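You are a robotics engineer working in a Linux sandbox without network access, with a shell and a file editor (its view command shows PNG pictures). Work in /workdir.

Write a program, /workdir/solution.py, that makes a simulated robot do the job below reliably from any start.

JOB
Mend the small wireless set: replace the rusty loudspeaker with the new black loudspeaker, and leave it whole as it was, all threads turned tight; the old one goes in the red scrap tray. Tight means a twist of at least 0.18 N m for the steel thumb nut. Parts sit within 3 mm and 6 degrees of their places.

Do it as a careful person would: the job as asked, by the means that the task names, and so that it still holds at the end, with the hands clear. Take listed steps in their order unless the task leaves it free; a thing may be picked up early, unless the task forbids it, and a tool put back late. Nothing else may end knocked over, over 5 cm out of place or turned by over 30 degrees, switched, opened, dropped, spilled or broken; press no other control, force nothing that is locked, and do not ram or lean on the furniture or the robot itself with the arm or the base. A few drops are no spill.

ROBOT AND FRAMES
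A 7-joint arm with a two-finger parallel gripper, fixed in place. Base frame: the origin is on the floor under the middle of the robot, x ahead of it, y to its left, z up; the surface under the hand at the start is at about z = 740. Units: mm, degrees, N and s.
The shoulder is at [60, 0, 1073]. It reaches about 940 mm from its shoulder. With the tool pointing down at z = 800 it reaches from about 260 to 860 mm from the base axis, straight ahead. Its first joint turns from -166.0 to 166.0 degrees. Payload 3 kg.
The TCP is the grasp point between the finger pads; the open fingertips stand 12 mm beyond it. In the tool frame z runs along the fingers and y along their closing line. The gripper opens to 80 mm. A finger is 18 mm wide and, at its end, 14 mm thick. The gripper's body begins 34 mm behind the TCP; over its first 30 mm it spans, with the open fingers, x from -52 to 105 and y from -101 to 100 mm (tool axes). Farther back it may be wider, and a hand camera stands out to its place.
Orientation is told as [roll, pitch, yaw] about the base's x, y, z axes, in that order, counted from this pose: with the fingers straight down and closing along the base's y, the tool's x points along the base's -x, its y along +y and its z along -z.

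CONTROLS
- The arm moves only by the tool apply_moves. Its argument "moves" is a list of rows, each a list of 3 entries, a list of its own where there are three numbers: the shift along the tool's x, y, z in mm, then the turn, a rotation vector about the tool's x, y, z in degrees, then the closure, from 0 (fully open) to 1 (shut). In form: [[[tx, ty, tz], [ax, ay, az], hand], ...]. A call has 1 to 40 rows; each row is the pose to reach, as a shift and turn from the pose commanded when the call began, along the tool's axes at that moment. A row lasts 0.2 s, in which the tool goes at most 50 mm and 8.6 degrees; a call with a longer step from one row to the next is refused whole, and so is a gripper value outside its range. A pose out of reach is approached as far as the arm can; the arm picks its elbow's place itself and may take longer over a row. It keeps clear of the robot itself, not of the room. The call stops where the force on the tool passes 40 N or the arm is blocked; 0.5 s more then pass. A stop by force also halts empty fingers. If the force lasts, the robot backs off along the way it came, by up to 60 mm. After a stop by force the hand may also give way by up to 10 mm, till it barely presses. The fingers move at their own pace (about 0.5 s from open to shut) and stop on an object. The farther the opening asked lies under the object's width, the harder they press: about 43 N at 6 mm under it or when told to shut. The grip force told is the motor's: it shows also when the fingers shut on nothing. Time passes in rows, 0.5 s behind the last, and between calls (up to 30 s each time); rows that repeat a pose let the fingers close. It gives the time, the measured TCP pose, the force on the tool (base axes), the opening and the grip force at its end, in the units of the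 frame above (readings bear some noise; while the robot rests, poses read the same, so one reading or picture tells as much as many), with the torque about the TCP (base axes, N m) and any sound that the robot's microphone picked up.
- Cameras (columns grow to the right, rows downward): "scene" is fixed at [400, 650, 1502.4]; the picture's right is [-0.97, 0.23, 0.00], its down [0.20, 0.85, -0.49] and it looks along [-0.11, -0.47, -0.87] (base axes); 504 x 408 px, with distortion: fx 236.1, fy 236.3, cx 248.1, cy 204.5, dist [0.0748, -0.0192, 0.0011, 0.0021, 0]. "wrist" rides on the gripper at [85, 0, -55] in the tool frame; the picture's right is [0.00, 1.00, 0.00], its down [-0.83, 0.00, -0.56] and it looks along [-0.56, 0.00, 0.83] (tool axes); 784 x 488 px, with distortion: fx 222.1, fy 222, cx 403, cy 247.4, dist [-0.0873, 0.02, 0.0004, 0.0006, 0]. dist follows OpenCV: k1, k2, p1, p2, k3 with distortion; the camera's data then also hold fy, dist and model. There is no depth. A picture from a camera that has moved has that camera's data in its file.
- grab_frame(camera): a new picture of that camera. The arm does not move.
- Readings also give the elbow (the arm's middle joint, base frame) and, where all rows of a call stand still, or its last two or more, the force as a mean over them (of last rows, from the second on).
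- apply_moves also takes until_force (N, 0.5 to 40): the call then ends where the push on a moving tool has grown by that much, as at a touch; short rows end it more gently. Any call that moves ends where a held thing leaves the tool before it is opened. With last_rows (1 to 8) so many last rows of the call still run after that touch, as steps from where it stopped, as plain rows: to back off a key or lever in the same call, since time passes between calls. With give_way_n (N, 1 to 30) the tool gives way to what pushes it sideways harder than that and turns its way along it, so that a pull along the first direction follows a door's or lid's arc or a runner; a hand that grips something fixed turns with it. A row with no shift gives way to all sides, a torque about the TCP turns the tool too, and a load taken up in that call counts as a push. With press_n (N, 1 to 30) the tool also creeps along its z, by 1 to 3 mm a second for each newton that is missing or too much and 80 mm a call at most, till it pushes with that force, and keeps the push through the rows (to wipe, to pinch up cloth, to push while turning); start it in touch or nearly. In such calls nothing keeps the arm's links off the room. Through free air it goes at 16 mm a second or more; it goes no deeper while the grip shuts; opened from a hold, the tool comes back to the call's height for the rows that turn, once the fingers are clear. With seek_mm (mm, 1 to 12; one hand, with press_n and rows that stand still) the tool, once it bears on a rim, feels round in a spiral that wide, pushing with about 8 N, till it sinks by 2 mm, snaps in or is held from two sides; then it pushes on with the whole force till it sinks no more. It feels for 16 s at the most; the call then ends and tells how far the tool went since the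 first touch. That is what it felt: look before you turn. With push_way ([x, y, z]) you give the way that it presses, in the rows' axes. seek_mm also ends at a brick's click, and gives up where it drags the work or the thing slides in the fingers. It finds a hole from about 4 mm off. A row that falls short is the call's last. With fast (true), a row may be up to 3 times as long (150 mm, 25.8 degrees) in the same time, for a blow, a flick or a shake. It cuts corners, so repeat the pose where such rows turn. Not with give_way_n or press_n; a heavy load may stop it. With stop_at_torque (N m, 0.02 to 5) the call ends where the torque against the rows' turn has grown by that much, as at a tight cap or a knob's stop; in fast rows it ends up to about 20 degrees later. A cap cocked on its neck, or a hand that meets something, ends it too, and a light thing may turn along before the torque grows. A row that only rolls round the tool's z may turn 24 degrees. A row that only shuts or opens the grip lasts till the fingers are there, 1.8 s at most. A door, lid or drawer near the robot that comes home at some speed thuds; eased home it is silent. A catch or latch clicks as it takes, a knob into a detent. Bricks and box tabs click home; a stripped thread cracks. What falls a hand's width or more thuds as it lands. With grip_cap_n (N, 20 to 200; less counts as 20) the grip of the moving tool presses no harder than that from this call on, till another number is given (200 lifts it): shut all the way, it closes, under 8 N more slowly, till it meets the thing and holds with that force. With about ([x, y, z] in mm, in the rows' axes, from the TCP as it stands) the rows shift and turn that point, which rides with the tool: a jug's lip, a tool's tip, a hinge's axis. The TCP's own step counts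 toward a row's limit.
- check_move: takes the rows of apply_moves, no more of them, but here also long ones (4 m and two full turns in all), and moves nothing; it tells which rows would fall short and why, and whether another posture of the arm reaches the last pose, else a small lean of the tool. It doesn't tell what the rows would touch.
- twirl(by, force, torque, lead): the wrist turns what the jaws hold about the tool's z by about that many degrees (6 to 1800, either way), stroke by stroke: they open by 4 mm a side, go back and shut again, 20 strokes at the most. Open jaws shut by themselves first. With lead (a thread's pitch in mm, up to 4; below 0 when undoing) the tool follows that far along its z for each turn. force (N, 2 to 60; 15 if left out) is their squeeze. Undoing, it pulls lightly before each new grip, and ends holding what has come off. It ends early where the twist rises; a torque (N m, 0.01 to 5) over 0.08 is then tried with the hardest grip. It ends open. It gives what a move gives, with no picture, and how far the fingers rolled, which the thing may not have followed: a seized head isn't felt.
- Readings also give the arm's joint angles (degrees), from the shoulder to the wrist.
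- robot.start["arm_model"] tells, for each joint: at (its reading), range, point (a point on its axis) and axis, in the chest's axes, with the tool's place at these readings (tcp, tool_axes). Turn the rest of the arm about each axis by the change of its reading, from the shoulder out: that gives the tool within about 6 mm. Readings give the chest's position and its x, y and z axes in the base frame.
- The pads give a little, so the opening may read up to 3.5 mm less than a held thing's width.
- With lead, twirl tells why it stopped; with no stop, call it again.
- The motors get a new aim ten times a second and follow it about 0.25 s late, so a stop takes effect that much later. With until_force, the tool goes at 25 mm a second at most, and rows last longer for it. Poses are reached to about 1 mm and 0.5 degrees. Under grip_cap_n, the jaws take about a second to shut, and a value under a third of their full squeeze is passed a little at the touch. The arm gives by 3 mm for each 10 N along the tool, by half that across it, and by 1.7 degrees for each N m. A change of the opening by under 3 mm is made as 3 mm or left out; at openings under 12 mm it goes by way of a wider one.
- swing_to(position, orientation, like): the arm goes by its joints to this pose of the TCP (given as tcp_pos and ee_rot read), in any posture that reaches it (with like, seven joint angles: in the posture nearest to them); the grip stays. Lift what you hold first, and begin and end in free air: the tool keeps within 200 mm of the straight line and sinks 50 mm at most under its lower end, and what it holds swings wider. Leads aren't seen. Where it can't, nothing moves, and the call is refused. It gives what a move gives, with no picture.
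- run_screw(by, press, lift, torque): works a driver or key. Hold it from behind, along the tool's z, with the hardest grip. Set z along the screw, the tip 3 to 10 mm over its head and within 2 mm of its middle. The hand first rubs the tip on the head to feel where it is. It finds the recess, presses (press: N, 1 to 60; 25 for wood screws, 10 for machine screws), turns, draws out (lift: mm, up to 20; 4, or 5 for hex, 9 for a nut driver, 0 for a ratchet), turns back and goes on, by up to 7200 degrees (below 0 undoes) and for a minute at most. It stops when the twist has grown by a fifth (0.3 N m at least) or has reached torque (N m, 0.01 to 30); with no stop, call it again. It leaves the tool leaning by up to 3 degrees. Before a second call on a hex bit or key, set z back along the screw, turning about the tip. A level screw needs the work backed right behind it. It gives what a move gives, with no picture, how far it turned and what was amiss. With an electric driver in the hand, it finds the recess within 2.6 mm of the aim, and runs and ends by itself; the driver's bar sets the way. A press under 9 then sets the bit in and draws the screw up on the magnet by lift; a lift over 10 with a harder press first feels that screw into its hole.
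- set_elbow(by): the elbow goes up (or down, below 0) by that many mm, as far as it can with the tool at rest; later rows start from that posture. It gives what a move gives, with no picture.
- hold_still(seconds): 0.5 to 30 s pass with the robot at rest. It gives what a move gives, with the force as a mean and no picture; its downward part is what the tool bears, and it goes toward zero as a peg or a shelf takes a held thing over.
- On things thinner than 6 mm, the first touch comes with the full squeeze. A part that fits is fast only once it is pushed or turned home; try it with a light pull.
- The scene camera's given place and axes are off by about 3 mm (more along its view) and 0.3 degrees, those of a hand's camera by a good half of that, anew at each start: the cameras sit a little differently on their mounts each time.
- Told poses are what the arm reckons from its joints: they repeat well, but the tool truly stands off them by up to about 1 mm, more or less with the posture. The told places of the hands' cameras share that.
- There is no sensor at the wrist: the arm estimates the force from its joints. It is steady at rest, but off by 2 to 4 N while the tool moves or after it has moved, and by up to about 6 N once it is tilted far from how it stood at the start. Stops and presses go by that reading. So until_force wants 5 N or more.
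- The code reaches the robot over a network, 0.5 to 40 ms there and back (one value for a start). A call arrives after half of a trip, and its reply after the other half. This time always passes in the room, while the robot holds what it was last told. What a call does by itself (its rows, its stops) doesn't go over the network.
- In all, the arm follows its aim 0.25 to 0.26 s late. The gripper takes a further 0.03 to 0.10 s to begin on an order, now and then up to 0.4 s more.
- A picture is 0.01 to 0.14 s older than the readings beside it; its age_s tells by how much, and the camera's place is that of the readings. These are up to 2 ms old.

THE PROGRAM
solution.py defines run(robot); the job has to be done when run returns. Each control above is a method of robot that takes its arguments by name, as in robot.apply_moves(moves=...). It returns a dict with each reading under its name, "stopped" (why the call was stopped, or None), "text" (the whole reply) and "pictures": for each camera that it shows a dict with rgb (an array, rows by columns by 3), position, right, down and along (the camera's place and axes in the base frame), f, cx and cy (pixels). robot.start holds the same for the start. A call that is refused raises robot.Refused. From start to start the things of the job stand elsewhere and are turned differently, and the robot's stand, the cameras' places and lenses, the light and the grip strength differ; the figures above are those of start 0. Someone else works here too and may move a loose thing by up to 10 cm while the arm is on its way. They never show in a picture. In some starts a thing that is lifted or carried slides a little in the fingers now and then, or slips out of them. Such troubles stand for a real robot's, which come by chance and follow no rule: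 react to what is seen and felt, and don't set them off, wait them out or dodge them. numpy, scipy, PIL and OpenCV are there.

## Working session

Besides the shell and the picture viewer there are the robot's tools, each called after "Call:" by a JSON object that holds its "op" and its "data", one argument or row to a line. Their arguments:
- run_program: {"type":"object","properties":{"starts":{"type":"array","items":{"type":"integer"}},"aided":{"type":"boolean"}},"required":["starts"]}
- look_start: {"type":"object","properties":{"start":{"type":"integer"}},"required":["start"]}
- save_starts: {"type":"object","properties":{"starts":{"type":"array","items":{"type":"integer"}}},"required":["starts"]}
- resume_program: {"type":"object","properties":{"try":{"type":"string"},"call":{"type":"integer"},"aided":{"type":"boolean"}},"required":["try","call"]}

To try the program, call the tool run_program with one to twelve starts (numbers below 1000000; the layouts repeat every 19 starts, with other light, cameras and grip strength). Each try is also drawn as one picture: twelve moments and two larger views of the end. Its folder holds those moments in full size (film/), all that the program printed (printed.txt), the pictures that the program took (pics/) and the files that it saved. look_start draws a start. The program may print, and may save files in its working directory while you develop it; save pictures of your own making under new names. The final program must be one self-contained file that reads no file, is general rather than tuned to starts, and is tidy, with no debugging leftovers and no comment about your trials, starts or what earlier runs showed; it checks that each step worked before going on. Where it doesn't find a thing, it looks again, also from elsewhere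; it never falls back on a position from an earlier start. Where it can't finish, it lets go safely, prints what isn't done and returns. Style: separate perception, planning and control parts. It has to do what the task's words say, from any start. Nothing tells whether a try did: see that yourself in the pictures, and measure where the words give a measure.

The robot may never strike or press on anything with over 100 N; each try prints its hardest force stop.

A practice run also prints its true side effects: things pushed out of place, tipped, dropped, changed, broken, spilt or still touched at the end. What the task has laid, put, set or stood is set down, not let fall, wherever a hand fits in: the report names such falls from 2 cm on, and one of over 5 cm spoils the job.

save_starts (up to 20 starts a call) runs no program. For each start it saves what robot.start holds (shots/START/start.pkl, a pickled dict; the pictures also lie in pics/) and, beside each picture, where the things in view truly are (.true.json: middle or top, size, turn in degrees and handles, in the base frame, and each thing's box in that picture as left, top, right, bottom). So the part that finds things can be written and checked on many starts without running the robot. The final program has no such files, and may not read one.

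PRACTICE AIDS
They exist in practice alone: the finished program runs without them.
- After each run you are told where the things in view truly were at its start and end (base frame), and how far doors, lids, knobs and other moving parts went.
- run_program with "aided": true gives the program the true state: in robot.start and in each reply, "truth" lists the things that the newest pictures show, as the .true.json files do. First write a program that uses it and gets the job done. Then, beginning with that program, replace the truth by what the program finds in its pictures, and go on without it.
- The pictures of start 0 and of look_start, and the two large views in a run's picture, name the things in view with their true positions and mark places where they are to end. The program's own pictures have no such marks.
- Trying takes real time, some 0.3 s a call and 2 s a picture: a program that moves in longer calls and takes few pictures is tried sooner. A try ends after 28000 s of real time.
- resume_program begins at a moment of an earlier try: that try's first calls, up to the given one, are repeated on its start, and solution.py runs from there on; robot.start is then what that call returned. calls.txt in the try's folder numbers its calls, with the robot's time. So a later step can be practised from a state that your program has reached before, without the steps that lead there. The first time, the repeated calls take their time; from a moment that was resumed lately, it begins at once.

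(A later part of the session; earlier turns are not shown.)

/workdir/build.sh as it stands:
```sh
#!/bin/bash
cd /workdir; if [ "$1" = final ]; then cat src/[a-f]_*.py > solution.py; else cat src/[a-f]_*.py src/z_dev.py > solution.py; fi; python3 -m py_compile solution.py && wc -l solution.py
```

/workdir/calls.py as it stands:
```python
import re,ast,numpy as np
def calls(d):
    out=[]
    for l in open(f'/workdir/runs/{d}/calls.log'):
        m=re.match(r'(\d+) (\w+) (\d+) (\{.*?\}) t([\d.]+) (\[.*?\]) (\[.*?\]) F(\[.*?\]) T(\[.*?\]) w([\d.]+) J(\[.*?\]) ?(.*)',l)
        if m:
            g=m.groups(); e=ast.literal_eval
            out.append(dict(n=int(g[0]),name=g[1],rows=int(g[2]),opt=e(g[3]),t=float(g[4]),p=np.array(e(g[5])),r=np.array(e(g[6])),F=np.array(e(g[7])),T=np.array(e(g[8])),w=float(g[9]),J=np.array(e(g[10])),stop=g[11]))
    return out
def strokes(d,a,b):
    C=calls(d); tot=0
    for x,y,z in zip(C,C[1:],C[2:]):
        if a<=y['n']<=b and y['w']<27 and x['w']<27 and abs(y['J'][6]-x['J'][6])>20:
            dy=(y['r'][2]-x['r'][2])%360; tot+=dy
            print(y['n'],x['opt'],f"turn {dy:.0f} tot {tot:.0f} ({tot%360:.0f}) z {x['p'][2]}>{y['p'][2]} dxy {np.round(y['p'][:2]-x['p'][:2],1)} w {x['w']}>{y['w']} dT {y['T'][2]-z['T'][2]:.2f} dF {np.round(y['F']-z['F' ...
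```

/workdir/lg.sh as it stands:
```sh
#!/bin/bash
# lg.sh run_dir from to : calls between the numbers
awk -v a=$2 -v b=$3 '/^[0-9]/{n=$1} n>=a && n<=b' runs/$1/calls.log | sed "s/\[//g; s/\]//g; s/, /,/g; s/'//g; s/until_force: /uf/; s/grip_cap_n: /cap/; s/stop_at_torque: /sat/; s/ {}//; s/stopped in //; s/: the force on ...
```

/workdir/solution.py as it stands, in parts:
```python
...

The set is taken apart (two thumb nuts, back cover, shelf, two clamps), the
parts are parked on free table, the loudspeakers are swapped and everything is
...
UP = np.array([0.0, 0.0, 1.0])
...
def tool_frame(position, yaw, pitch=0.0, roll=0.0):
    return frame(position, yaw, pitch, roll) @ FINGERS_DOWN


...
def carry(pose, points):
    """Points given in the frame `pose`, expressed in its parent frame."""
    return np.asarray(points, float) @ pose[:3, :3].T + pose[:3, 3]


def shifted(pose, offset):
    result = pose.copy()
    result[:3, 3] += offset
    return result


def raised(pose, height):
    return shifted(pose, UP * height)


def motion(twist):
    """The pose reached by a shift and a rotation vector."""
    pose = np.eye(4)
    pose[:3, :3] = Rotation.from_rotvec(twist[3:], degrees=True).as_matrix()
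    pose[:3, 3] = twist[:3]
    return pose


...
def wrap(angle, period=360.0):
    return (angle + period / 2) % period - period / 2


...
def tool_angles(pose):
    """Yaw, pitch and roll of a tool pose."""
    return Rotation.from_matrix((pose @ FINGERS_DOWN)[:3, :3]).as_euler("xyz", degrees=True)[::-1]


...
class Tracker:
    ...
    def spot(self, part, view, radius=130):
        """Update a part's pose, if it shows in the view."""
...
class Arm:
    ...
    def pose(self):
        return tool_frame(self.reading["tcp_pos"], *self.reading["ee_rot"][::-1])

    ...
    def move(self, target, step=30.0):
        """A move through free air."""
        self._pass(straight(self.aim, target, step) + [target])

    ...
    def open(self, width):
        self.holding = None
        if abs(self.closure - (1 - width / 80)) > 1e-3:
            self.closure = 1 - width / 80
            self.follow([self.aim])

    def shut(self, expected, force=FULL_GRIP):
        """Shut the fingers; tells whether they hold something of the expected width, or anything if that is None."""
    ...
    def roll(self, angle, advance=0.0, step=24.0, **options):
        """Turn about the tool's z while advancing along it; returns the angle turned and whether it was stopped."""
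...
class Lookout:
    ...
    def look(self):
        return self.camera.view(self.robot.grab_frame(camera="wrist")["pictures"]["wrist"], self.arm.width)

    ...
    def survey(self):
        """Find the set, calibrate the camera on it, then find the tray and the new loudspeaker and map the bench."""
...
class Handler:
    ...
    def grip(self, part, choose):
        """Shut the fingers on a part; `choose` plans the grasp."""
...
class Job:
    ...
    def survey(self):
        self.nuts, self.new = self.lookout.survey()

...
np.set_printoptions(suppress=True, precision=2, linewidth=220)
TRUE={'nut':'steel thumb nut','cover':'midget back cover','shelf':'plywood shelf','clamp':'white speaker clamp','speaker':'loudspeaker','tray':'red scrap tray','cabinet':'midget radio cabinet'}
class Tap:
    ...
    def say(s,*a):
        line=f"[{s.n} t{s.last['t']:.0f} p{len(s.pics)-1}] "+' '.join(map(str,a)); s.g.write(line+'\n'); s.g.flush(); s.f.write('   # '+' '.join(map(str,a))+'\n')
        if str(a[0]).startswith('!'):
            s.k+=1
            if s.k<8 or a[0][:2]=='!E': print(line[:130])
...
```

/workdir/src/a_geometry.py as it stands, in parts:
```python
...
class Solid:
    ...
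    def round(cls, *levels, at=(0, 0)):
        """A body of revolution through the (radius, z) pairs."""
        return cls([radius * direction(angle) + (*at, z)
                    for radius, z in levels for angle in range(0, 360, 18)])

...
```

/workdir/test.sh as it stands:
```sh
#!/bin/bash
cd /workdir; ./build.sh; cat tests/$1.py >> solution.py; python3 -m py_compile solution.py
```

```bash
cd /workdir && ./lg.sh 032_start27 34 64 120 | grep -v "#"; python3 -c "
from calls import *
C=calls('032_start27')
for a,b in zip(C,C[1:]):
    if b['n']>135 and b['rows']==4: print(b['n'],(b['p']-a['p']).round(1),b['r'],b['F'],b['T'][2],a['w'],b['w'],round(b['t']-a['t'],1))
" | sed 's/  */ /g'
```

```text
34 apply 6 {uf9} t54.0 504.6,279.5,865.6 0.0,-0.1,77.1 F0.7,-0.1,1.5 T-0.2,0.0,-0.05 w44.1 J32,16,0,133,0,32,-45 
35 apply 6 {uf9} t55.7 504.4,279.2,855.9 -0.1,-0.1,77.1 F0.9,-2.0,1.8 T0.06,-0.09,-0.01 w44.1 J32,17,0,133,0,30,-45 
36 apply 1 {cap200} t57.1 504.5,278.9,854.8 0.0,-0.1,77.2 F0.5,-2.4,1.0 T-0.07,-0.28,0.15 w25.0 J32,17,0,133,0,30,-45 
37 apply 4 t58.5 505.3,279.7,855.3 0.0,-0.1,173.2 F3.4,-0.9,1.6 T0.07,-0.27,-0.14 w25.0 J14,18,17,132,-10,31,-134 
38 apply 4 t59.9 504.4,279.0,854.7 0.0,-0.1,77.7 F3.5,-3.1,0.6 T-0.07,0.09,0.1 w25.0 J31,17,1,133,0,30,-45 
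39 apply 1 t60.8 503.7,279.8,855.1 0.0,-0.1,77.2 F0.1,-1.1,1.7 T-0.13,-0.25,-0.12 w38.2 J32,17,1,133,0,30,-45 
40 apply 2 t61.7 504.5,279.1,856.0 0.0,-0.1,77.1 F-0.7,-0.3,0.8 T-0.15,-0.27,-0.27 w38.2 J31,17,1,133,0,30,-45 
41 apply 1 {cap200} t62.7 504.4,279.1,856.0 0.0,-0.1,77.2 F-0.9,-0.2,0.8 T-0.08,-0.26,-0.16 w25.0 J31,17,1,133,0,30,-45 
42 apply 4 t64.1 505.2,279.4,856.1 0.0,0.0,173.6 F4.6,0.2,-1.9 T-0.17,-0.17,-0.19 w25.0 J14,18,17,132,-10,31,-134 
43 apply 4 t65.4 504.4,279.0,856.1 0.0,0.0,78.0 F0.6,-0.7,1.1 T-0.22,0.11,-0.19 w25.0 J31,17,1,133,-1,31,-45 
44 apply 1 t66.3 504.4,279.0,856.1 0.0,0.0,77.4 F0.2,0.4,0.2 T-0.33,-0.12,-0.31 w37.8 J31,17,1,133,-1,31,-45 
45 apply 2 t67.3 503.9,279.6,855.0 0.0,0.0,77.4 F-0.6,-0.4,-0.3 T-0.25,-0.3,-0.27 w37.8 J31,17,1,133,-1,30,-45 
46 apply 1 {cap200} t68.2 504.3,279.5,855.3 0.0,0.0,77.5 F0.8,-2.0,0.9 T-0.18,-0.41,-0.23 w25.0 J31,17,1,133,-1,30,-45 
47 apply 4 t69.6 503.3,281.3,856.1 0.2,0.2,173.1 F2.1,6.0,-2.0 T-0.13,-0.08,-0.29 w24.6 J17,18,15,132,-9,31,-134 
48 apply 4 t71.2 501.7,279.1,855.4 0.1,0.0,77.5 F-4.8,-5.4,2.3 T0.1,0.11,0.19 w24.6 J31,17,2,133,-1,30,-45 
49 apply 1 t72.5 501.6,279.2,855.4 0.1,0.0,77.5 F0.8,-1.5,-0.2 T0.0,0.13,-0.11 w37.4 J31,17,2,133,-1,30,-45 
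50 apply 2 t73.4 504.3,279.4,855.3 0.1,0.0,77.5 F0.4,-1.0,-0.5 T-0.13,-0.02,-0.12 w37.4 J30,17,2,132,-1,31,-45 
51 apply 1 {cap200} t74.4 503.1,279.9,856.2 0.1,0.1,77.6 F-0.8,1.6,-0.2 T-0.11,0.25,0.07 w24.6 J31,17,2,133,-1,31,-45 
52 apply 4 t75.8 504.8,281.0,856.6 -0.1,0.3,172.8 F2.4,4.1,2.0 T-0.18,-0.07,-0.41 w24.6 J14,18,18,132,-11,31,-133 
53 apply 4 t77.1 502.6,279.2,855.7 0.2,0.0,77.5 F-2.5,-2.2,3.4 T-0.02,-0.05,0.01 w24.6 J30,17,2,133,-1,31,-45 
54 apply 1 t78.5 502.5,279.2,855.7 0.1,0.0,77.4 F1.3,-0.6,1.7 T-0.03,-0.02,-0.34 w37.4 J30,17,2,133,-1,30,-45 
55 apply 2 t79.4 504.2,279.3,854.6 0.1,0.0,77.4 F0.1,-0.7,0.7 T-0.07,0.01,-0.21 w37.4 J30,17,2,133,-1,30,-45 
56 apply 1 {cap200} t80.3 503.4,279.9,854.5 0.1,0.0,77.5 F-2.7,-1.0,-0.7 T-0.01,-0.29,-0.17 w24.6 J30,17,2,133,-1,30,-45
57 apply 4 t81.6 504.6,280.5,855.6 -0.1,0.1,173.0 F3.2,5.5,-0.7 T-0.34,0.13,-0.47 w24.6 J13,18,18,132,-11,31,-133 
58 apply 4 t83.0 502.1,278.6,855.3 0.1,-0.1,77.6 F-6.4,-3.4,1.2 T-0.02,0.19,0.41 w24.6 J30,17,2,133,-1,30,-45 
59 apply 1 t84.3 502.1,278.6,855.3 0.1,-0.1,77.5 F0.7,-1.4,-0.7 T-0.1,-0.05,-0.03 w37.4 J30,17,2,133,-1,30,-45 
60 grab_ 0 t84.3 502.1,278.6,855.3 0.1,-0.1,77.5 F0.7,-1.4,-0.7 T-0.1,-0.05,-0.03 w37.4 J30,17,2,133,-1,30,-45 
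61 grab_ 0 t84.3 502.1,278.6,855.3 0.1,-0.1,77.5 F0.7,-1.4,-0.7 T-0.1,-0.05,-0.03 w37.4 J30,17,2,133,-1,30,-45 
62 apply 1 t85.6 502.1,278.6,855.3 0.1,-0.1,77.6 F0.6,-1.3,-0.7 T-0.1,-0.06,-0.03 w43.7 J30,17,2,133,-1,30,-45 
63 apply 5 t87.1 504.1,279.4,915.2 0.1,-0.1,77.6 F1.3,-0.8,-1.5 T-0.11,0.01,-0.21 w43.7 J30,9,3,132,0,38,-45 
64 apply 1 t87.8 504.2,279.6,943.2 0.1,-0.1,77.6 F0.7,0.0,-1.2 T-0.25,-0.03,-0.15 w43.7 J29,6,3,131,0,42,-45 
139 [0.7 0.2 0.1] [-1.00e-01 0.00e+00 1.59e+02] [-0.1 -0.2 -1.6] -0.13 24.6 24.6 1.4
140 [-0.5 -0.2 -0.1] [-0.1 0. 63. ] [-3. -1.1 1.3] 0.08 24.6 24.6 1.3
144 [0.5 0.2 0.3] [-1.000e-01 0.000e+00 1.596e+02] [ 1.5 0.7 -0.4] 0.03 24.6 24.6 1.3
145 [-0.6 -0.2 -0.3] [ 0. 0. 63.] [-0.2 1.4 -0.6] -0.2 24.6 24.6 1.3
149 [0.9 0.6 0.3] [-1.000e-01 1.000e-01 1.594e+02] [ 2.3 -2.4 -0.8] -0.16 24.6 24.6 1.3
150 [-0.7 -0.3 -0.4] [-0.1 0.1 63. ] [-0.6 -3.2 -1.1] -0.16 24.6 24.6 1.4
159 [-1.2 1. 0.5] [ 0. 0. 158.8] [-3. -0.3 1.5] -0.29 25.0 25.4 1.3
160 [ 0.9 -1.5 0.4] [-0.1 0. 63. ] [ 3.8 -0.3 0.1] -0.05 25.4 25.0 1.3
164 [-0.2 0.8 0.1] [-1.000e-01 -1.000e-01 1.588e+02] [-0.8 1.3 -0.7] -0.27 25.0 25.4 1.3
165 [0.6 0.1 0. ] [ 0. 0. 62.9] [ 2.9 -0.7 0.1] 0.0 25.4 25.0 1.4
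169 [0.3 0. 0.3] [0.000e+00 1.000e-01 1.589e+02] [-0.6 0.4 0.8] -0.26 25.0 25.0 1.5
170 [ 0. 0.5 -0.2] [ 0. 0.1 63. ] [-1. 0.7 0.5] -0.08 25.0 25.0 1.5
174 [ 0. -1.4 0. ] [0.000e+00 1.000e-01 1.589e+02] [-3.3 -1.7 0.3] -0.29 25.0 25.0 1.3
175 [-0.3 0.9 -0.2] [ 0. -0.1 63.2] [ 1.6 -2.5 1.6] -0.16 25.0 25.0 1.3
179 [-0.2 0.4 0.1] [ 0. 0. 158.8] [-1.2 0.7 2.2] -0.35 25.0 25.0 1.3
180 [ 0.3 -0.5 -0.2] [ 0. 0.1 63.1] [-0.2 -0.7 0.1] -0.06 25.0 25.0 1.3
```

```bash
cd /workdir && cat > tests/cyc.py <<'EOF'

def main(job,tap):
    job.survey(); arm=job.arm; h=job.handler; rng=np.random.default_rng()
    for nut in job.nuts:
        h.grip(nut,job.planner.grasp_on_seat); home=arm.aim
        def state():
            v=job.lookout.look(); T=[t for t in tap.truth if 'thumb nut' in t['name'] and 'goal' not in t['name']]; C=[t for t in tap.truth if 'radio cabinet' in t['name']]
            return int(wrap(min(T,key=lambda t:np.linalg.norm(nut.pose[:2,3]-t['centre'][:2]))['yaw']-C[0]['yaw'])),v
        out=''; s=0
        for k in range(45):
            m=rng.choice(list('FST')); out+=m; tap.say('cycle',k,m); st=None
            if m=='F': st=arm.roll(-72,-0.2)[1]
            if m=='S': st=arm.roll(-72,-0.2,step=3)[1]
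            if m=='T':
                arm.holding=None; rep=tap.twirl(by=-72,force=60); arm.reading={**arm.reading,**rep}; arm.aim=arm.pose; tap.say('twirl',rep['text'][:200].replace('\n',' '))
                st='limit' in rep['text'] and 'passed' in rep['text']
            if st: out+=f" STOP {str(arm.reading['stopped'])[:70]}"
            arm.open(38)
            s,v=state(); tap.say('angle',s)
            if s<-30 or st: out+=f" JAM{s}"; break
            job.tracker.spot(nut,v)
            home=tool_frame(carry(nut.pose,UP*14.5),tool_angles(home)[0])
            arm.move(shifted(home@motion((0,0,0,0,0,-s)),rng.normal(0,.4,3))); arm.shut(25)
            arm.roll(s+rng.uniform(0,4),0.2,step=12); arm.open(38)
            arm.move(shifted(home,rng.normal(0,.4,3))); arm.shut(25)
        print(len(out) if 'JAM' not in out else out); arm.open(44); arm.aim=arm.pose; arm.move(raised(arm.aim,60))
EOF
./test.sh cyc; grep -n "twirl" runs/013_start14/solution.py runs/004_start14/solution.py | head -5
```

```text
2238 solution.py
runs/004_start14/solution.py:44:        r=robot.twirl(by=-1800,force=30,lead=-1.0); a.last=r; a.log('tw'); print(r['text'].split('chest axes')[1], time.time()-t0); a.sync()
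```

Call:
{"op": "run_program", "data": {
  "starts": [27],
  "aided": true
}}

```text
start 27: the program ran to its end; ended at 923 s after 636 calls; force stops 0; side effects: none; picture: runs/033_start27/film.png
truly, at the start (base frame, mm): midget radio cabinet middle [547.0, 220.0, 798.0], turned -49.0 degrees; new black loudspeaker middle [338.0, 501.0, 764.0], turned 114.0 degrees; midget back cover middle [552.0, 225.0, 848.0], turned -49.0 degrees; steel thumb nut middle [505.0, 279.0, 848.0], turned -49.0 degrees; steel thumb nut middle [600.0, 171.0, 848.0], turned -49.0 degrees; red scrap tray top [470.0, 628.0, 744.0], turned 135.0 degrees
truly, at the end (base frame, mm): midget radio cabinet middle [529.0, 215.0, 798.0], turned -46.0 degrees; new black loudspeaker middle [338.0, 501.0, 764.0], turned 114.0 degrees; midget back cover middle [535.0, 220.0, 848.0], turned -46.0 degrees; steel thumb nut middle [484.0, 272.0, 848.0], turned -46.0 degrees; steel thumb nut middle [585.0, 168.0, 848.0], turned -103.0 degrees; red scrap tray top [470.0, 628.0, 744.0], turned 135.0 degrees; silver valve screen middle [879.0, -9.0, 771.0], turned -45.0 degrees; silver valve screen middle [933.0, 45.0, 771.0], turned -45.0 degrees; radio leaflet middle [861.0, 515.0, 873.0], turned -42.0 degrees; cream tuning drum middle [918.0, -89.0, 758.0], turned -45.0 degrees
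45
TSTFSTSFSFSTFTFSSFTFT JAM-57
[636 t922 p78] !END cpu 37
```

```bash
cd /workdir && ls && wc -l src/* && cat tests/cyc.py && cat build.sh && ls runs | tail -20
```

```text
__pycache__
build.sh
calls.py
dev.py
e1.py
e2.py
e3.py
e4.py
e5.py
ed.py
fit.py
geo.py
lg.sh
lib0.py
mont.py
old
pics
runs
shots
solution.py
src
start0
t1.py
t10.py
t2.py
t3.py
t4.py
t5.py
t6.py
t7.py
t8.py
t9.py
test.sh
tests
v
   157 src/a_geometry.py
   312 src/b_shapes.py
   573 src/c_vision.py
   378 src/d_planning.py
   176 src/e_control.py
   564 src/f_job.py
    78 src/z_dev.py
  2238 total

def main(job,tap):
    job.survey(); arm=job.arm; h=job.handler; rng=np.random.default_rng()
    for nut in job.nuts:
        h.grip(nut,job.planner.grasp_on_seat); home=arm.aim
        def state():
            v=job.lookout.look(); T=[t for t in tap.truth if 'thumb nut' in t['name'] and 'goal' not in t['name']]; C=[t for t in tap.truth if 'radio cabinet' in t['name']]
            return int(wrap(min(T,key=lambda t:np.linalg.norm(nut.pose[:2,3]-t['centre'][:2]))['yaw']-C[0]['yaw'])),v
        out=''; s=0
        for k in range(45):
            m=rng.choice(list('FST')); out+=m; tap.say('cycle',k,m); st=None
            if m=='F': st=arm.roll(-72,-0.2)[1]
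            if m=='S': st=arm.roll(-72,-0.2,step=3)[1]
            if m=='T':
                arm.holding=None; rep=tap.twirl(by=-72,force=60); arm.reading={**arm.reading,**rep}; arm.aim=arm.pose; tap.say('twirl',rep['text'][:200].replace('\n',' '))
                st='limit' in rep['text'] and 'passed' in rep['text']
            if st: out+=f" STOP {str(arm.reading['stopped'])[:70]}"
            arm.open(38)
            s,v=state(); tap.say('angle',s)
            if s<-30 or st: out+=f" JAM{s}"; break
            job.tracker.spot(nut,v)
            home=tool_frame(carry(nut.pose,UP*14.5),tool_angles(home)[0])
            arm.move(shifted(home@motion((0,0,0,0,0,-s)),rng.normal(0,.4,3))); arm.shut(25)
            arm.roll(s+rng.uniform(0,4),0.2,step=12); arm.open(38)
            arm.move(shifted(home,rng.normal(0,.4,3))); arm.shut(25)
        print(len(out) if 'JAM' not in out else out); arm.open(44); arm.aim=arm.pose; arm.move(raised(arm.aim,60))
#!/bin/bash
cd /workdir; if [ "$1" = final ]; then cat src/[a-f]_*.py > solution.py; else cat src/[a-f]_*.py src/z_dev.py > solution.py; fi; python3 -m py_compile solution.py && wc -l solution.py
029_start7
029_start8
029_start9
030_start5
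030_start7
031_start19
031_start22
031_start24
031_start25
031_start26
031_start27
031_start32
031_start33
031_start36
031_start37
032_start24
032_start27
032_start5
032_start8
033_start27
```

```bash
cd /workdir && cat src/f_job.py
```

```text
# =============================================================================
# The job
# =============================================================================

class Lookout:
    """Takes the hand camera to where it can see things."""

    SURVEY_HEIGHT = TABLE + 320

    def __init__(self, robot, arm, scene):
        self.robot, self.arm, self.scene = robot, arm, scene
        self.kinematics = arm.kinematics
        self.camera = WristCamera(robot.start)
        self.tracker = Tracker(scene)

    def look(self):
        return self.camera.view(self.robot.grab_frame(camera="wrist")["pictures"]["wrist"], self.arm.width)

    def look_from(self, position, twist=0.0, pitch=0.0):
        yaw = self.kinematics.polar(position)[1] - twist
        self.arm.travel(self.kinematics.drawn_in(tool_frame(position, yaw, pitch)))
        return self.look()

    def survey(self):
        """Find the set, calibrate the camera on it, then find the tray and the new loudspeaker and map the bench."""
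        scene = self.scene
        bearings = [-20, 15, 50]
        if self.kinematics.polar(self.arm.pose[:3, 3])[1] > 15:
            bearings.reverse()
        self.arm.open(80)
        views = [self.look_from(self.kinematics.place(540, bearing, self.SURVEY_HEIGHT)) for bearing in bearings]
        cover = self._scan(views, COVER, TABLE + SEATS["cover"], 0.55)
        scene.cabinet = scene.add("cabinet", CABINET, raised(cover, -SEATS["cover"]))
        scene.cover = scene.add_seated("back cover", COVER)
        nuts = [scene.add_seated("thumb nut", NUT, side * STUD_U) for side in (-1, 1)]
        self._calibrate()
        for view in views:
            view.camera = view.tool @ self.camera.mount
        self.tracker.learn_colours(views)
        speaker = scene.add("new loudspeaker", NEW_SPEAKER, self._scan(views, NEW_SPEAKER, TABLE, Tracker.SURE))
        scene.tray = scene.add("scrap tray", TRAY, self._scan(views, TRAY, TABLE, Tracker.LIKELY))
        scene.bench = BenchMap(views, self.tracker.palette, scene.things())
        return nuts, speaker

    def _scan(self, views, shape, height, enough):
        """Search the whole bench for a shape, adding views until it is found."""
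        further = [(660, 35), (660, 0), (540, -55), (420, 0), (420, 50), (540, 85)]
        sightings = []
        while True:
            for view in views[len(sightings):]:
                ahead = self.kinematics.place(620, self.kinematics.polar(view.tool[:3, 3])[1], height)
                finder = Finder([view], shape, self.tracker.palette, self.scene.things())
                sightings.append(finder.search(frame(ahead), 380, shape.symmetry / 2)[0])
            if best_of(sightings).rating >= enough:
                return best_of(sightings).pose
            if not further:
                raise Trouble(f"the {shape.name} was not found")
            views.append(self.look_from(self.kinematics.place(*further.pop(0), self.SURVEY_HEIGHT)))

    def _calibrate(self):
        """Look at the cover's slots from all round to learn where the camera sits on the hand."""
        scene = self.scene
        for _ in range(3):
            views = [self.look_from(carry(scene.cabinet.pose, (along, 0, height)), twist, pitch)
                     for along, height, twist, pitch in ((50, 190, 90, 0), (0, 200, 0, -15), (-50, 190, 0, 0),
                                                         (-50, 190, -90, 0), (50, 190, -180, 0), (0, 230, 0, 25))]
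            pose = Finder(views[-1:], COVER).search(scene.cover.pose, 140, 30)[0].pose
            pose = self.camera.calibrate(views, COVER, pose).pose
            pose = best_of(Finder(views, COVER).refine(pose @ frame((slots * SLOT_PITCH, 0, 0)), reaches=(1.5,))
                           for slots in range(-4, 5)).pose
            sighting = self.camera.calibrate(views, COVER, pose)
            scene.place_cabinet(sighting.pose)
            if sighting.rating > 0.78:
                return
            self.camera.mount = self.camera.told_mount
        raise Trouble("the camera could not be calibrated")

    def look_into_cabinet(self):
        """A view from above in which the cabinet shows."""
        self.arm.open(80)
        for height, twist in ((200, 0), (260, -90), (320, 0), (320, 90)):
            before = self.scene.cabinet.pose
            view = self.look_from(carry(before, UP * height), twist, 15)
            if self.tracker.spot_cabinet(view) and gap(before, self.scene.cabinet.pose) < 30:
                return view
        raise Trouble("the cabinet was not found")

    def locate(self, part):
        """Find a part from where the hand is, or else from other viewpoints."""
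        if not self.tracker.spot(part, self.look()):
            self.search(part)

    def search(self, part):
        """Look for a part from over where it was last, then from farther round."""
        self.arm.open(80)
        centre = part.pose[:3, 3] * (1, 1, 0)
        radius, bearing = self.kinematics.polar(centre)
        viewpoints = [(centre, 210, 0), (centre, 210, -150), (centre, 290, -70), (centre, 290, 70)]
        viewpoints += [(self.kinematics.place(max(radius + outward, 400), bearing + aside, 0), 260, 0)
                       for aside in (0, -20, 20, -40, 40) for outward in (-130, 130)]
        for position, height, twist in viewpoints:
            view = self.look_from(position + UP * (TABLE + height), twist, 15)
            if part.astray:
                self.tracker.spot_cabinet(view)
            if not part.seated:
                part.pose = shifted(part.pose, (position - part.pose[:3, 3]) * (1, 1, 0))
            if self.tracker.spot(part, view, radius=0.8 * height):
                return
        raise Trouble(f"the {part.name} was not found")


class Handler:
    """Picks parts up, puts them down and works them on and off the studs."""

    NUT_TORQUE = 0.28       # N m; well over the 0.18 asked for, since the arm feels torque only roughly
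    STROKE = 290.0
    PROBES = [np.zeros(3)] + [radius * direction(360 * (k + 0.5 * (radius > 2)) / count)
                              for radius, count in ((1.4, 6), (2.7, 10)) for k in range(count)]

    def __init__(self, arm, scene, lookout, planner):
        self.arm, self.scene, self.lookout, self.planner = arm, scene, lookout, planner
        self.tracker = lookout.tracker

    # ---- taking -------------------------------------------------------------

    def _reach_for(self, part, grasp):
        """Bring the open fingers round a part; gives up if that is not where it was thought to be."""
        arm, tool, grip = self.arm, grasp.tool, grasp.grip
        in_cabinet = self.scene.over_cabinet(part.pose)
        low = max(TABLE + STUD_TOP + 26 - tool[2, 3], 30) if in_cabinet else 30
        high = TABLE + 220 - tool[2, 3] if in_cabinet else 110
        planned = part.pose
        arm.open(grip.opening)
        for hover in (self.planner.kinematics.drawn_in(raised(tool, high)), raised(tool, low)):
            arm.travel(hover)
            viewpoint = arm.aim
            self.lookout.locate(part)
            change = twist_of(inverse(planned) @ part.pose)
            if arm.aim is not viewpoint or np.linalg.norm(change[:3]) > 8 or np.linalg.norm(change[3:]) > 6:
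                return False
        if part.shape.symmetry or part.kind == "speaker":
            tool = part.pose @ inverse(planned) @ tool
        else:
            tool = shifted(tool, carry(part.pose, UP * grip.height) - carry(planned, UP * grip.height))
        if gap(arm.aim, tool) > 1.5:
            arm.move(raised(tool, low))
        touched = arm.feel(raised(tool, 10), 9, step=5)
        if not touched:
            arm.aim = arm.pose
            touched = arm.feel(tool, 9, step=3) and arm.pose[2, 3] > tool[2, 3] + 2
        if touched:
            arm.move(raised(arm.aim, tool[2, 3] + low - arm.aim[2, 3]))
        return not touched

    def grip(self, part, choose):
        """Shut the fingers on a part; `choose` plans the grasp."""
        arm = self.arm
        for _ in range(8):
            grasp = choose(part, arm.aim)
            if grasp is None:
                raise Trouble(f"the hand cannot get at the {part.name}")
            part.grip = grasp.grip
            if self._reach_for(part, grasp):
                if arm.shut(part.grip.width):
                    return
                arm.open(part.grip.opening)
                arm.move(raised(arm.aim, 90))
                part.astray = not part.seated
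        raise Trouble(f"the {part.name} could not be gripped")

    def take(self, part, choose):
        """Grip a part, free it from the cabinet if it is in there, and lift it."""
        arm = self.arm
        self.grip(part, choose)
        seated, pose = part.seated, part.pose
        if seated and part.kind == "nut":
            pose = self._unscrew(part)
        gripped = arm.aim
        part.in_hand = inverse(arm.pose) @ pose
        part.in_hand = shifted(part.in_hand, (0, -carry(part.in_hand, UP * 0.8 * part.grip.height)[1], 0))
        part.seated = part.astray = False
        if seated and part.kind == "clamp":
            self._level_hand(part)
        rise = TABLE + STUD_TOP + 12 - lowest(part.shape, arm.pose @ part.in_hand)
        if not self.scene.over_cabinet(pose):
            arm.move(raised(arm.aim, 25))
        elif arm.feel(raised(arm.aim, max(rise, 10)), 14, step=5):
            arm.move(gripped)
            self.let_go()
            raise Trouble(f"the {part.name} does not come free")
        self.tracker.measure_held(self.lookout.look())

    def _level_hand(self, clamp):
        """Raise a clamp on its stud while the hand, which had to tip into the cabinet, comes level."""
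        arm = self.arm
        level, pivot = clamp_grip(clamp.pose, tool_angles(arm.aim)[0])
        swing = twist_of(inverse(frame(pivot)) @ level @ inverse(arm.aim) @ frame(pivot))
        clamp.in_hand = inverse(level) @ raised(clamp.pose, -4)
        arm.follow([raised(moved(arm.aim, swing * share, frame(pivot)), (CLAMP_BITE + 11) * share)
                    for share in (1 / 3, 2 / 3, 1)])

    # ---- putting down -------------------------------------------------------

    def lose(self, part):
        """Note that the part is no longer in the fingers."""
        pose = self.arm.pose @ part.in_hand
        part.pose = frame((*pose[:2, 3], TABLE), yaw_of(pose))
        part.in_hand, part.astray = None, True

    def let_go(self):
        """Open the fingers and draw the hand up."""
        arm, part = self.arm, self.scene.held
        self.lose(part)
        arm.open(part.grip.opening)
        over_studs = TABLE + STUD_TOP + 60 - arm.aim[2, 3] if self.scene.over_cabinet(part.pose) else 0
        arm.move(raised(arm.aim, max(over_studs, 80)))

    def lower_and_let_go(self):
        """Leave the held part on whatever is under it."""
        self.arm.feel(raised(self.arm.aim, TABLE - self.arm.aim[2, 3]), 7, step=4)
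        self.let_go()

    def _carry(self, tool):
        part = self.scene.held
        self.arm.travel(tool, hanging=max(12, tool[2, 3] - lowest(part.shape, tool @ part.in_hand)))

    def _lower(self, placing):
        """Lower the held part until it touches; tells whether that was at the right height."""
        arm, part = self.arm, self.scene.held
        tool = placing.tool(part)
        if not arm.feel(raised(tool, 7), 8, step=5):
            arm.feel(raised(tool, -5), 5, step=1.5)
        landed = arm.pose[2, 3] < tool[2, 3] + 5
        if not landed:
            arm.move(raised(tool, 60))
        return landed

    def park(self):
        """Set the held part down on bare bench, as nearly upright as the grip allows."""
        part, avoid = self.scene.held, []
        for _ in range(6):
            placing = self.planner.parking_place(part, self.arm.aim, avoid)
            if placing is None:
                break
            self._carry(raised(placing.tool(part), 45))
            if not self.tracker.measure_held(self.lookout.look()):
                continue
            if self._lower(placing):
                self.let_go()
                part.astray = not placing.upright
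                return self.lookout.locate(part)
            avoid.append((part.shape, placing.spot))
        raise Trouble(f"no place was found for the {part.name}")

    def lay_in_tray(self):
        """Under a leaning hand the loudspeaker lands on its edge, then levels itself between the loosened fingers."""
        arm, part, tray = self.arm, self.scene.held, self.scene.tray
        for _ in range(4):
            before = tray.pose
            placing = self.planner.place_in_tray(part, arm.aim)
            if placing is None:
                raise Trouble("the hand cannot reach into the tray")
            self._carry(raised(placing.tool(part), 85))
            view = self.lookout.look()
            steady = self.tracker.measure_held(view)
            self.tracker.spot(tray, view)
            if steady and gap(before, tray.pose) < 5 and self._lower(placing):
                if not placing.upright:
                    arm.feel(placing.spot @ placing.attitude @ inverse(part.in_hand), 15, grip_cap_n=20)
                self.let_go()
                part.pose = raised(part.pose, TRAY_FLOOR)
                return
        raise Trouble("the old loudspeaker did not get into the tray")

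    # ---- fitting ------------------------------------------------------------

    def insert(self):
        """Bring the held part onto its seat and let it go."""
        arm, scene, part = self.arm, self.scene, self.scene.held
        top = STUD_TOP - SEATS[part.kind]
        for _ in range(4):
            way, before = self.planner.way_to_seat(part, arm.aim), scene.cabinet.pose
            if way is None:
                raise Trouble(f"the hand cannot bring the {part.name} to its seat")
            turn, short = way

            def over_seat(height):
                return raised(turned(scene.seat_of(part), turn), height) @ inverse(part.in_hand)

            self._carry(over_seat(top + 60))
            view = self.lookout.look()
            steady = self.tracker.measure_held(view)
            self.tracker.spot_cabinet(view)
            if steady and gap(before, scene.cabinet.pose) < 8:
                break
        self._carry(over_seat(top + 12))
        if part.kind == "speaker":
            self._nestle(over_seat)
        elif part.kind == "nut":
            arm.feel(raised(self._thread(over_seat, top), THREAD - 3), 6, step=1.5)
        else:
            tool = self._thread(over_seat, top)
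            if not arm.feel(raised(tool, short + 6), 14, step=5):
                arm.feel(raised(tool, short or -4), 7, step=1.5)
        self.let_go()

    def _nestle(self, over_seat):
        """Lower the held loudspeaker and rub it round under a light push, so that it sinks into its rim."""
        arm = self.arm
        if not arm.feel(over_seat(16), 9, step=5):
            self.tracker.measure_held(self.lookout.look())
            arm.settle(over_seat(7))
            arm.feel(over_seat(-4), 6, step=1.5)
        height = arm.pose[2, 3] - over_seat(0)[2, 3]
        if height > 6:
            raise Trouble("something is in the way of the loudspeaker")
        pressed = over_seat(min(height - 1.5, 0))
        arm.follow([shifted(pressed, 2.8 * direction(angle)) for angle in range(0, 361, 24)] + [pressed] * 2)

    def _thread(self, over_seat, entry):
        """Feel the held part over the ends of the studs; returns the tool's pose at the seat."""
        arm = self.arm
        for number, offset in enumerate(self.PROBES):
            if number % 3 == 0:
                view = self.lookout.look()
                if not self.tracker.measure_held(view):
                    break
                self.tracker.follow_cabinet(view)
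            tool = shifted(over_seat(0), offset)
            arm.settle(raised(tool, entry + 3))
            arm.feel(raised(tool, entry - 6), 6, step=1.5)
            if arm.pose[2, 3] < tool[2, 3] + entry - 2.8:
                return tool
            arm.move(raised(arm.aim, 10))
        raise Trouble(f"the {self.scene.held.name} does not go onto its seat")

    # ---- nuts ---------------------------------------------------------------

    def _rise(self, nut):
        return nut.pose[2, 3] - self.scene.seat_of(nut)[2, 3]

    def _stroke(self, nut, way, **options):
        """Turn the gripped nut as far as the wrist goes, following its thread; returns the turns made and whether it stopped."""
        angle = float(np.clip(way * self.STROKE, *self.arm.roll_room()))
        rise = self._rise(nut)
        turn, stopped = self.arm.roll(angle, rise - np.clip(rise - angle / 360, 0, THREAD), **options)
        nut.pose = raised(nut.pose, np.clip(rise - turn / 360, 0, THREAD) - rise)
        return abs(turn) / 360, stopped

    def _wind_back(self, nut, way):
        """Open the fingers, roll them back for the next stroke and centre them on the nut anew."""
        arm = self.arm
        arm.open(38)
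        arm.roll(float(np.clip(-way * self.STROKE, *arm.roll_room())))
        self.tracker.spot(nut, self.lookout.look())
        target = tool_frame(carry(nut.pose, UP * GRIPS["nut"].height), tool_angles(arm.aim)[0])
        if gap(target, arm.aim) > 8:
            raise Trouble("the cabinet has moved under the hand")
        arm.move(target)

    def _unscrew(self, nut):
        """Turn the gripped nut until a light pull lifts it; returns its pose then."""
        arm, grip = self.arm, GRIPS["nut"]
        turns = 0.0
        while turns < 4 * THREAD:
            turns += self._stroke(nut, -1)[0]
            if turns > THREAD and self._comes_up():
                return frame(carry(arm.pose, UP * grip.height))
            self._wind_back(nut, -1)
            if not arm.shut(grip.width):
                raise Trouble("a thumb nut is not between the fingers")
        raise Trouble("a thumb nut does not come off")

    def _comes_up(self):
        """Pull lightly, and twice: the first pull may end merely because a side load eases."""
        return not all(self.arm.feel(raised(self.arm.aim, 12), 6, step=1.5) for _ in range(2))

    def screw_down(self, nut):
        """Turn a nut that rests on its stud down and tight."""
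        arm, grip = self.arm, GRIPS["nut"]
        self.grip(nut, self.planner.grasp_on_seat)
        for _ in range(20):
            _, stopped = self._stroke(nut, 1, stop_at_torque=self.NUT_TORQUE, grip_cap_n=22)
            self._wind_back(nut, 1)
            if stopped and self._tighten():
                arm.open(grip.opening)
                arm.move(raised(arm.aim, 40))
                if self.tracker.on_seat(nut, self.lookout.look()) and self._rise(nut) < THREAD / 2:
                    return
                break
            if not arm.shut(grip.width, 22):
                break
        raise Trouble("a thumb nut is not tight")

    def _tighten(self):
        """Twist the nut with the hardest grip, then feel twice that it holds the torque."""
        arm = self.arm
        if not arm.shut(GRIPS["nut"].width):
            return False
        arm.roll(30, step=6)
        for _ in range(2):
            arm.open(32)
            if not (arm.shut(GRIPS["nut"].width) and arm.roll(48, step=6, stop_at_torque=self.NUT_TORQUE)[1]):
                return False
        return True


class Job:
    """The steps of the repair.  Each can be begun again from wherever a mishap has left its part."""

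    ATTEMPTS = 6

    def __init__(self, robot):
        kinematics = Kinematics(robot.start)
        self.scene = Scene()
        self.arm = Arm(robot, kinematics)
        self.lookout = Lookout(robot, self.arm, self.scene)
        self.tracker = self.lookout.tracker
        self.planner = Planner(self.scene, kinematics)
        self.handler = Handler(self.arm, self.scene, self.lookout, self.planner)
        self.nuts = self.shelf = self.clamps = self.old = self.new = None

    def stages(self):
        return [("find the set, the new loudspeaker and the tray", self.survey),
                ("take off the thumb nuts and the back cover", self.open_back),
                ("take out the shelf and the clamps", self.clear_inside),
                ("lay the old loudspeaker in the scrap tray", lambda: self.persist(self.scrap, self.old)),
                ("fit the new loudspeaker", lambda: self.persist(self.fit, self.new)),
                ("put back the clamps, the shelf and the back cover", self.refill),
                ("turn the thumb nuts tight", self.close_back),
                ("check the result", self.inspect)]

    def survey(self):
        self.nuts, self.new = self.lookout.survey()

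    def open_back(self):
        for part in (*self.nuts, self.scene.cover):
            self.persist(self.put_aside, part)

    def clear_inside(self):
        """The new loudspeaker and the shelf are to sit turned as the old one and the shelf sit now."""
        scene = self.scene
        view = self.lookout.look_into_cabinet()
        self.shelf = scene.add_seated("shelf", SHELF)
        finder = self.tracker.finder([view], self.shelf)
        turn = max((0, 180), key=lambda turn: finder.askew(turned(self.shelf.pose, turn)).rating)
        self.shelf.seat, self.shelf.pose = turned(self.shelf.seat, turn), turned(self.shelf.pose, turn)
        self.persist(self.put_aside, self.shelf)
        self.clamps = [scene.add_seated("clamp", CLAMP, side * STUD_U) for side in (-1, 1)]
        self.old = scene.add_seated("old loudspeaker", OLD_SPEAKER)
        self.tracker.spot(self.old, self.lookout.look_into_cabinet())
        self.old.seat = self.new.seat = turned(self.old.seat, yaw_of(self.old.pose) - yaw_of(scene.cabinet.pose))
        for clamp in self.clamps:
            self.persist(self.put_aside, clamp)

    def refill(self):
        for part in (*self.clamps, self.shelf, self.scene.cover):
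            self.persist(self.fit, part)

    def close_back(self):
        for nut in self.nuts:
            self.persist(self.fasten, nut)

    def inspect(self):
        self.lookout.search(self.old)
        self.persist(self.scrap, self.old)
        view = self.lookout.look_into_cabinet()
        for part in (self.scene.cover, *self.nuts):
            if not self.tracker.on_seat(part, view):
                raise Trouble(f"the {part.name} does not show on its seat")

    # ---- steps for one part -------------------------------------------------

    def persist(self, step, part):
        """Do a step, sorting things out and beginning again when it goes wrong."""
        for attempt in range(self.ATTEMPTS):
            try:
                if attempt:
                    self.regroup(part)
                return step(part)
            except Trouble as trouble:
                if isinstance(trouble, Dropped) and self.scene.held:
                    self.handler.lose(part)
                if attempt == self.ATTEMPTS - 1:
                    raise

    def regroup(self, part):
        """Get the hand empty and clear, and see where the part is."""
        self.withdraw()
        if self.scene.held:
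            self.handler.park()
        else:
            part.seated, part.astray = False, True
            self.lookout.search(part)

    def withdraw(self):
        """Draw the hand straight up, with what it holds."""
        arm, part = self.arm, self.scene.held
        arm.aim = arm.pose
        if part is None:
            arm.open(max(arm.width + 8, 20) if arm.width < 72 else 80)
        hanging = 30 if part is None else arm.aim[2, 3] - lowest(part.shape, arm.aim @ part.in_hand)
        rise = Arm.CLEAR + hanging - arm.aim[2, 3]
        if rise > 0:
            arm.feel(raised(arm.aim, rise), 20, step=5)

    def put_aside(self, part):
        if self.scene.over_cabinet(part.pose):
            self.handler.take(part, self.planner.any_grasp)
            self.handler.park()

    def scrap(self, part):
        scene = self.scene
        self.lookout.search(scene.tray)
        if not scene.in_tray(part):
            self.handler.take(part, self.planner.any_grasp)
            self.handler.lay_in_tray()
            self.lookout.locate(part)
            self.lookout.locate(scene.tray)
            if not scene.in_tray(part):
                raise Trouble(f"the {part.name} does not lie in the tray")

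    def fit(self, part):
        if part.seated:
            return
        for _ in range(5):
            if self.planner.grasp_for_fitting(part, self.arm.aim) is not None:
                break
            self.handler.take(part, self.planner.any_grasp)
            self.handler.park()
        self.handler.take(part, self.planner.grasp_for_fitting)
        self.handler.insert()
        self.lookout.locate(part)
        if not part.seated:
            raise Trouble(f"the {part.name} does not sit right")

    def fasten(self, nut):
        self.fit(nut)
        self.handler.screw_down(nut)

    def give_up(self):
        """Leave nothing in the fingers and the hand clear."""
        for action in (self.withdraw, self.handler.park, self.handler.lower_and_let_go, self.withdraw):
            try:
                if self.scene.held or action == self.withdraw:
                    action()
            except Trouble:
                if self.scene.held and not self.arm.holding:
                    self.handler.lose(self.scene.held)


def run(robot):
    job = Job(robot)
    stages = job.stages()
    for number, (_, stage) in enumerate(stages):
        try:
            stage()
        except (Trouble, robot.Refused) as trouble:
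            job.give_up()
            print(f"Stopped: {trouble}.  Not done: " + "; ".join(name for name, _ in stages[number:]) + ".")
            return
    print("The set is mended.")
```

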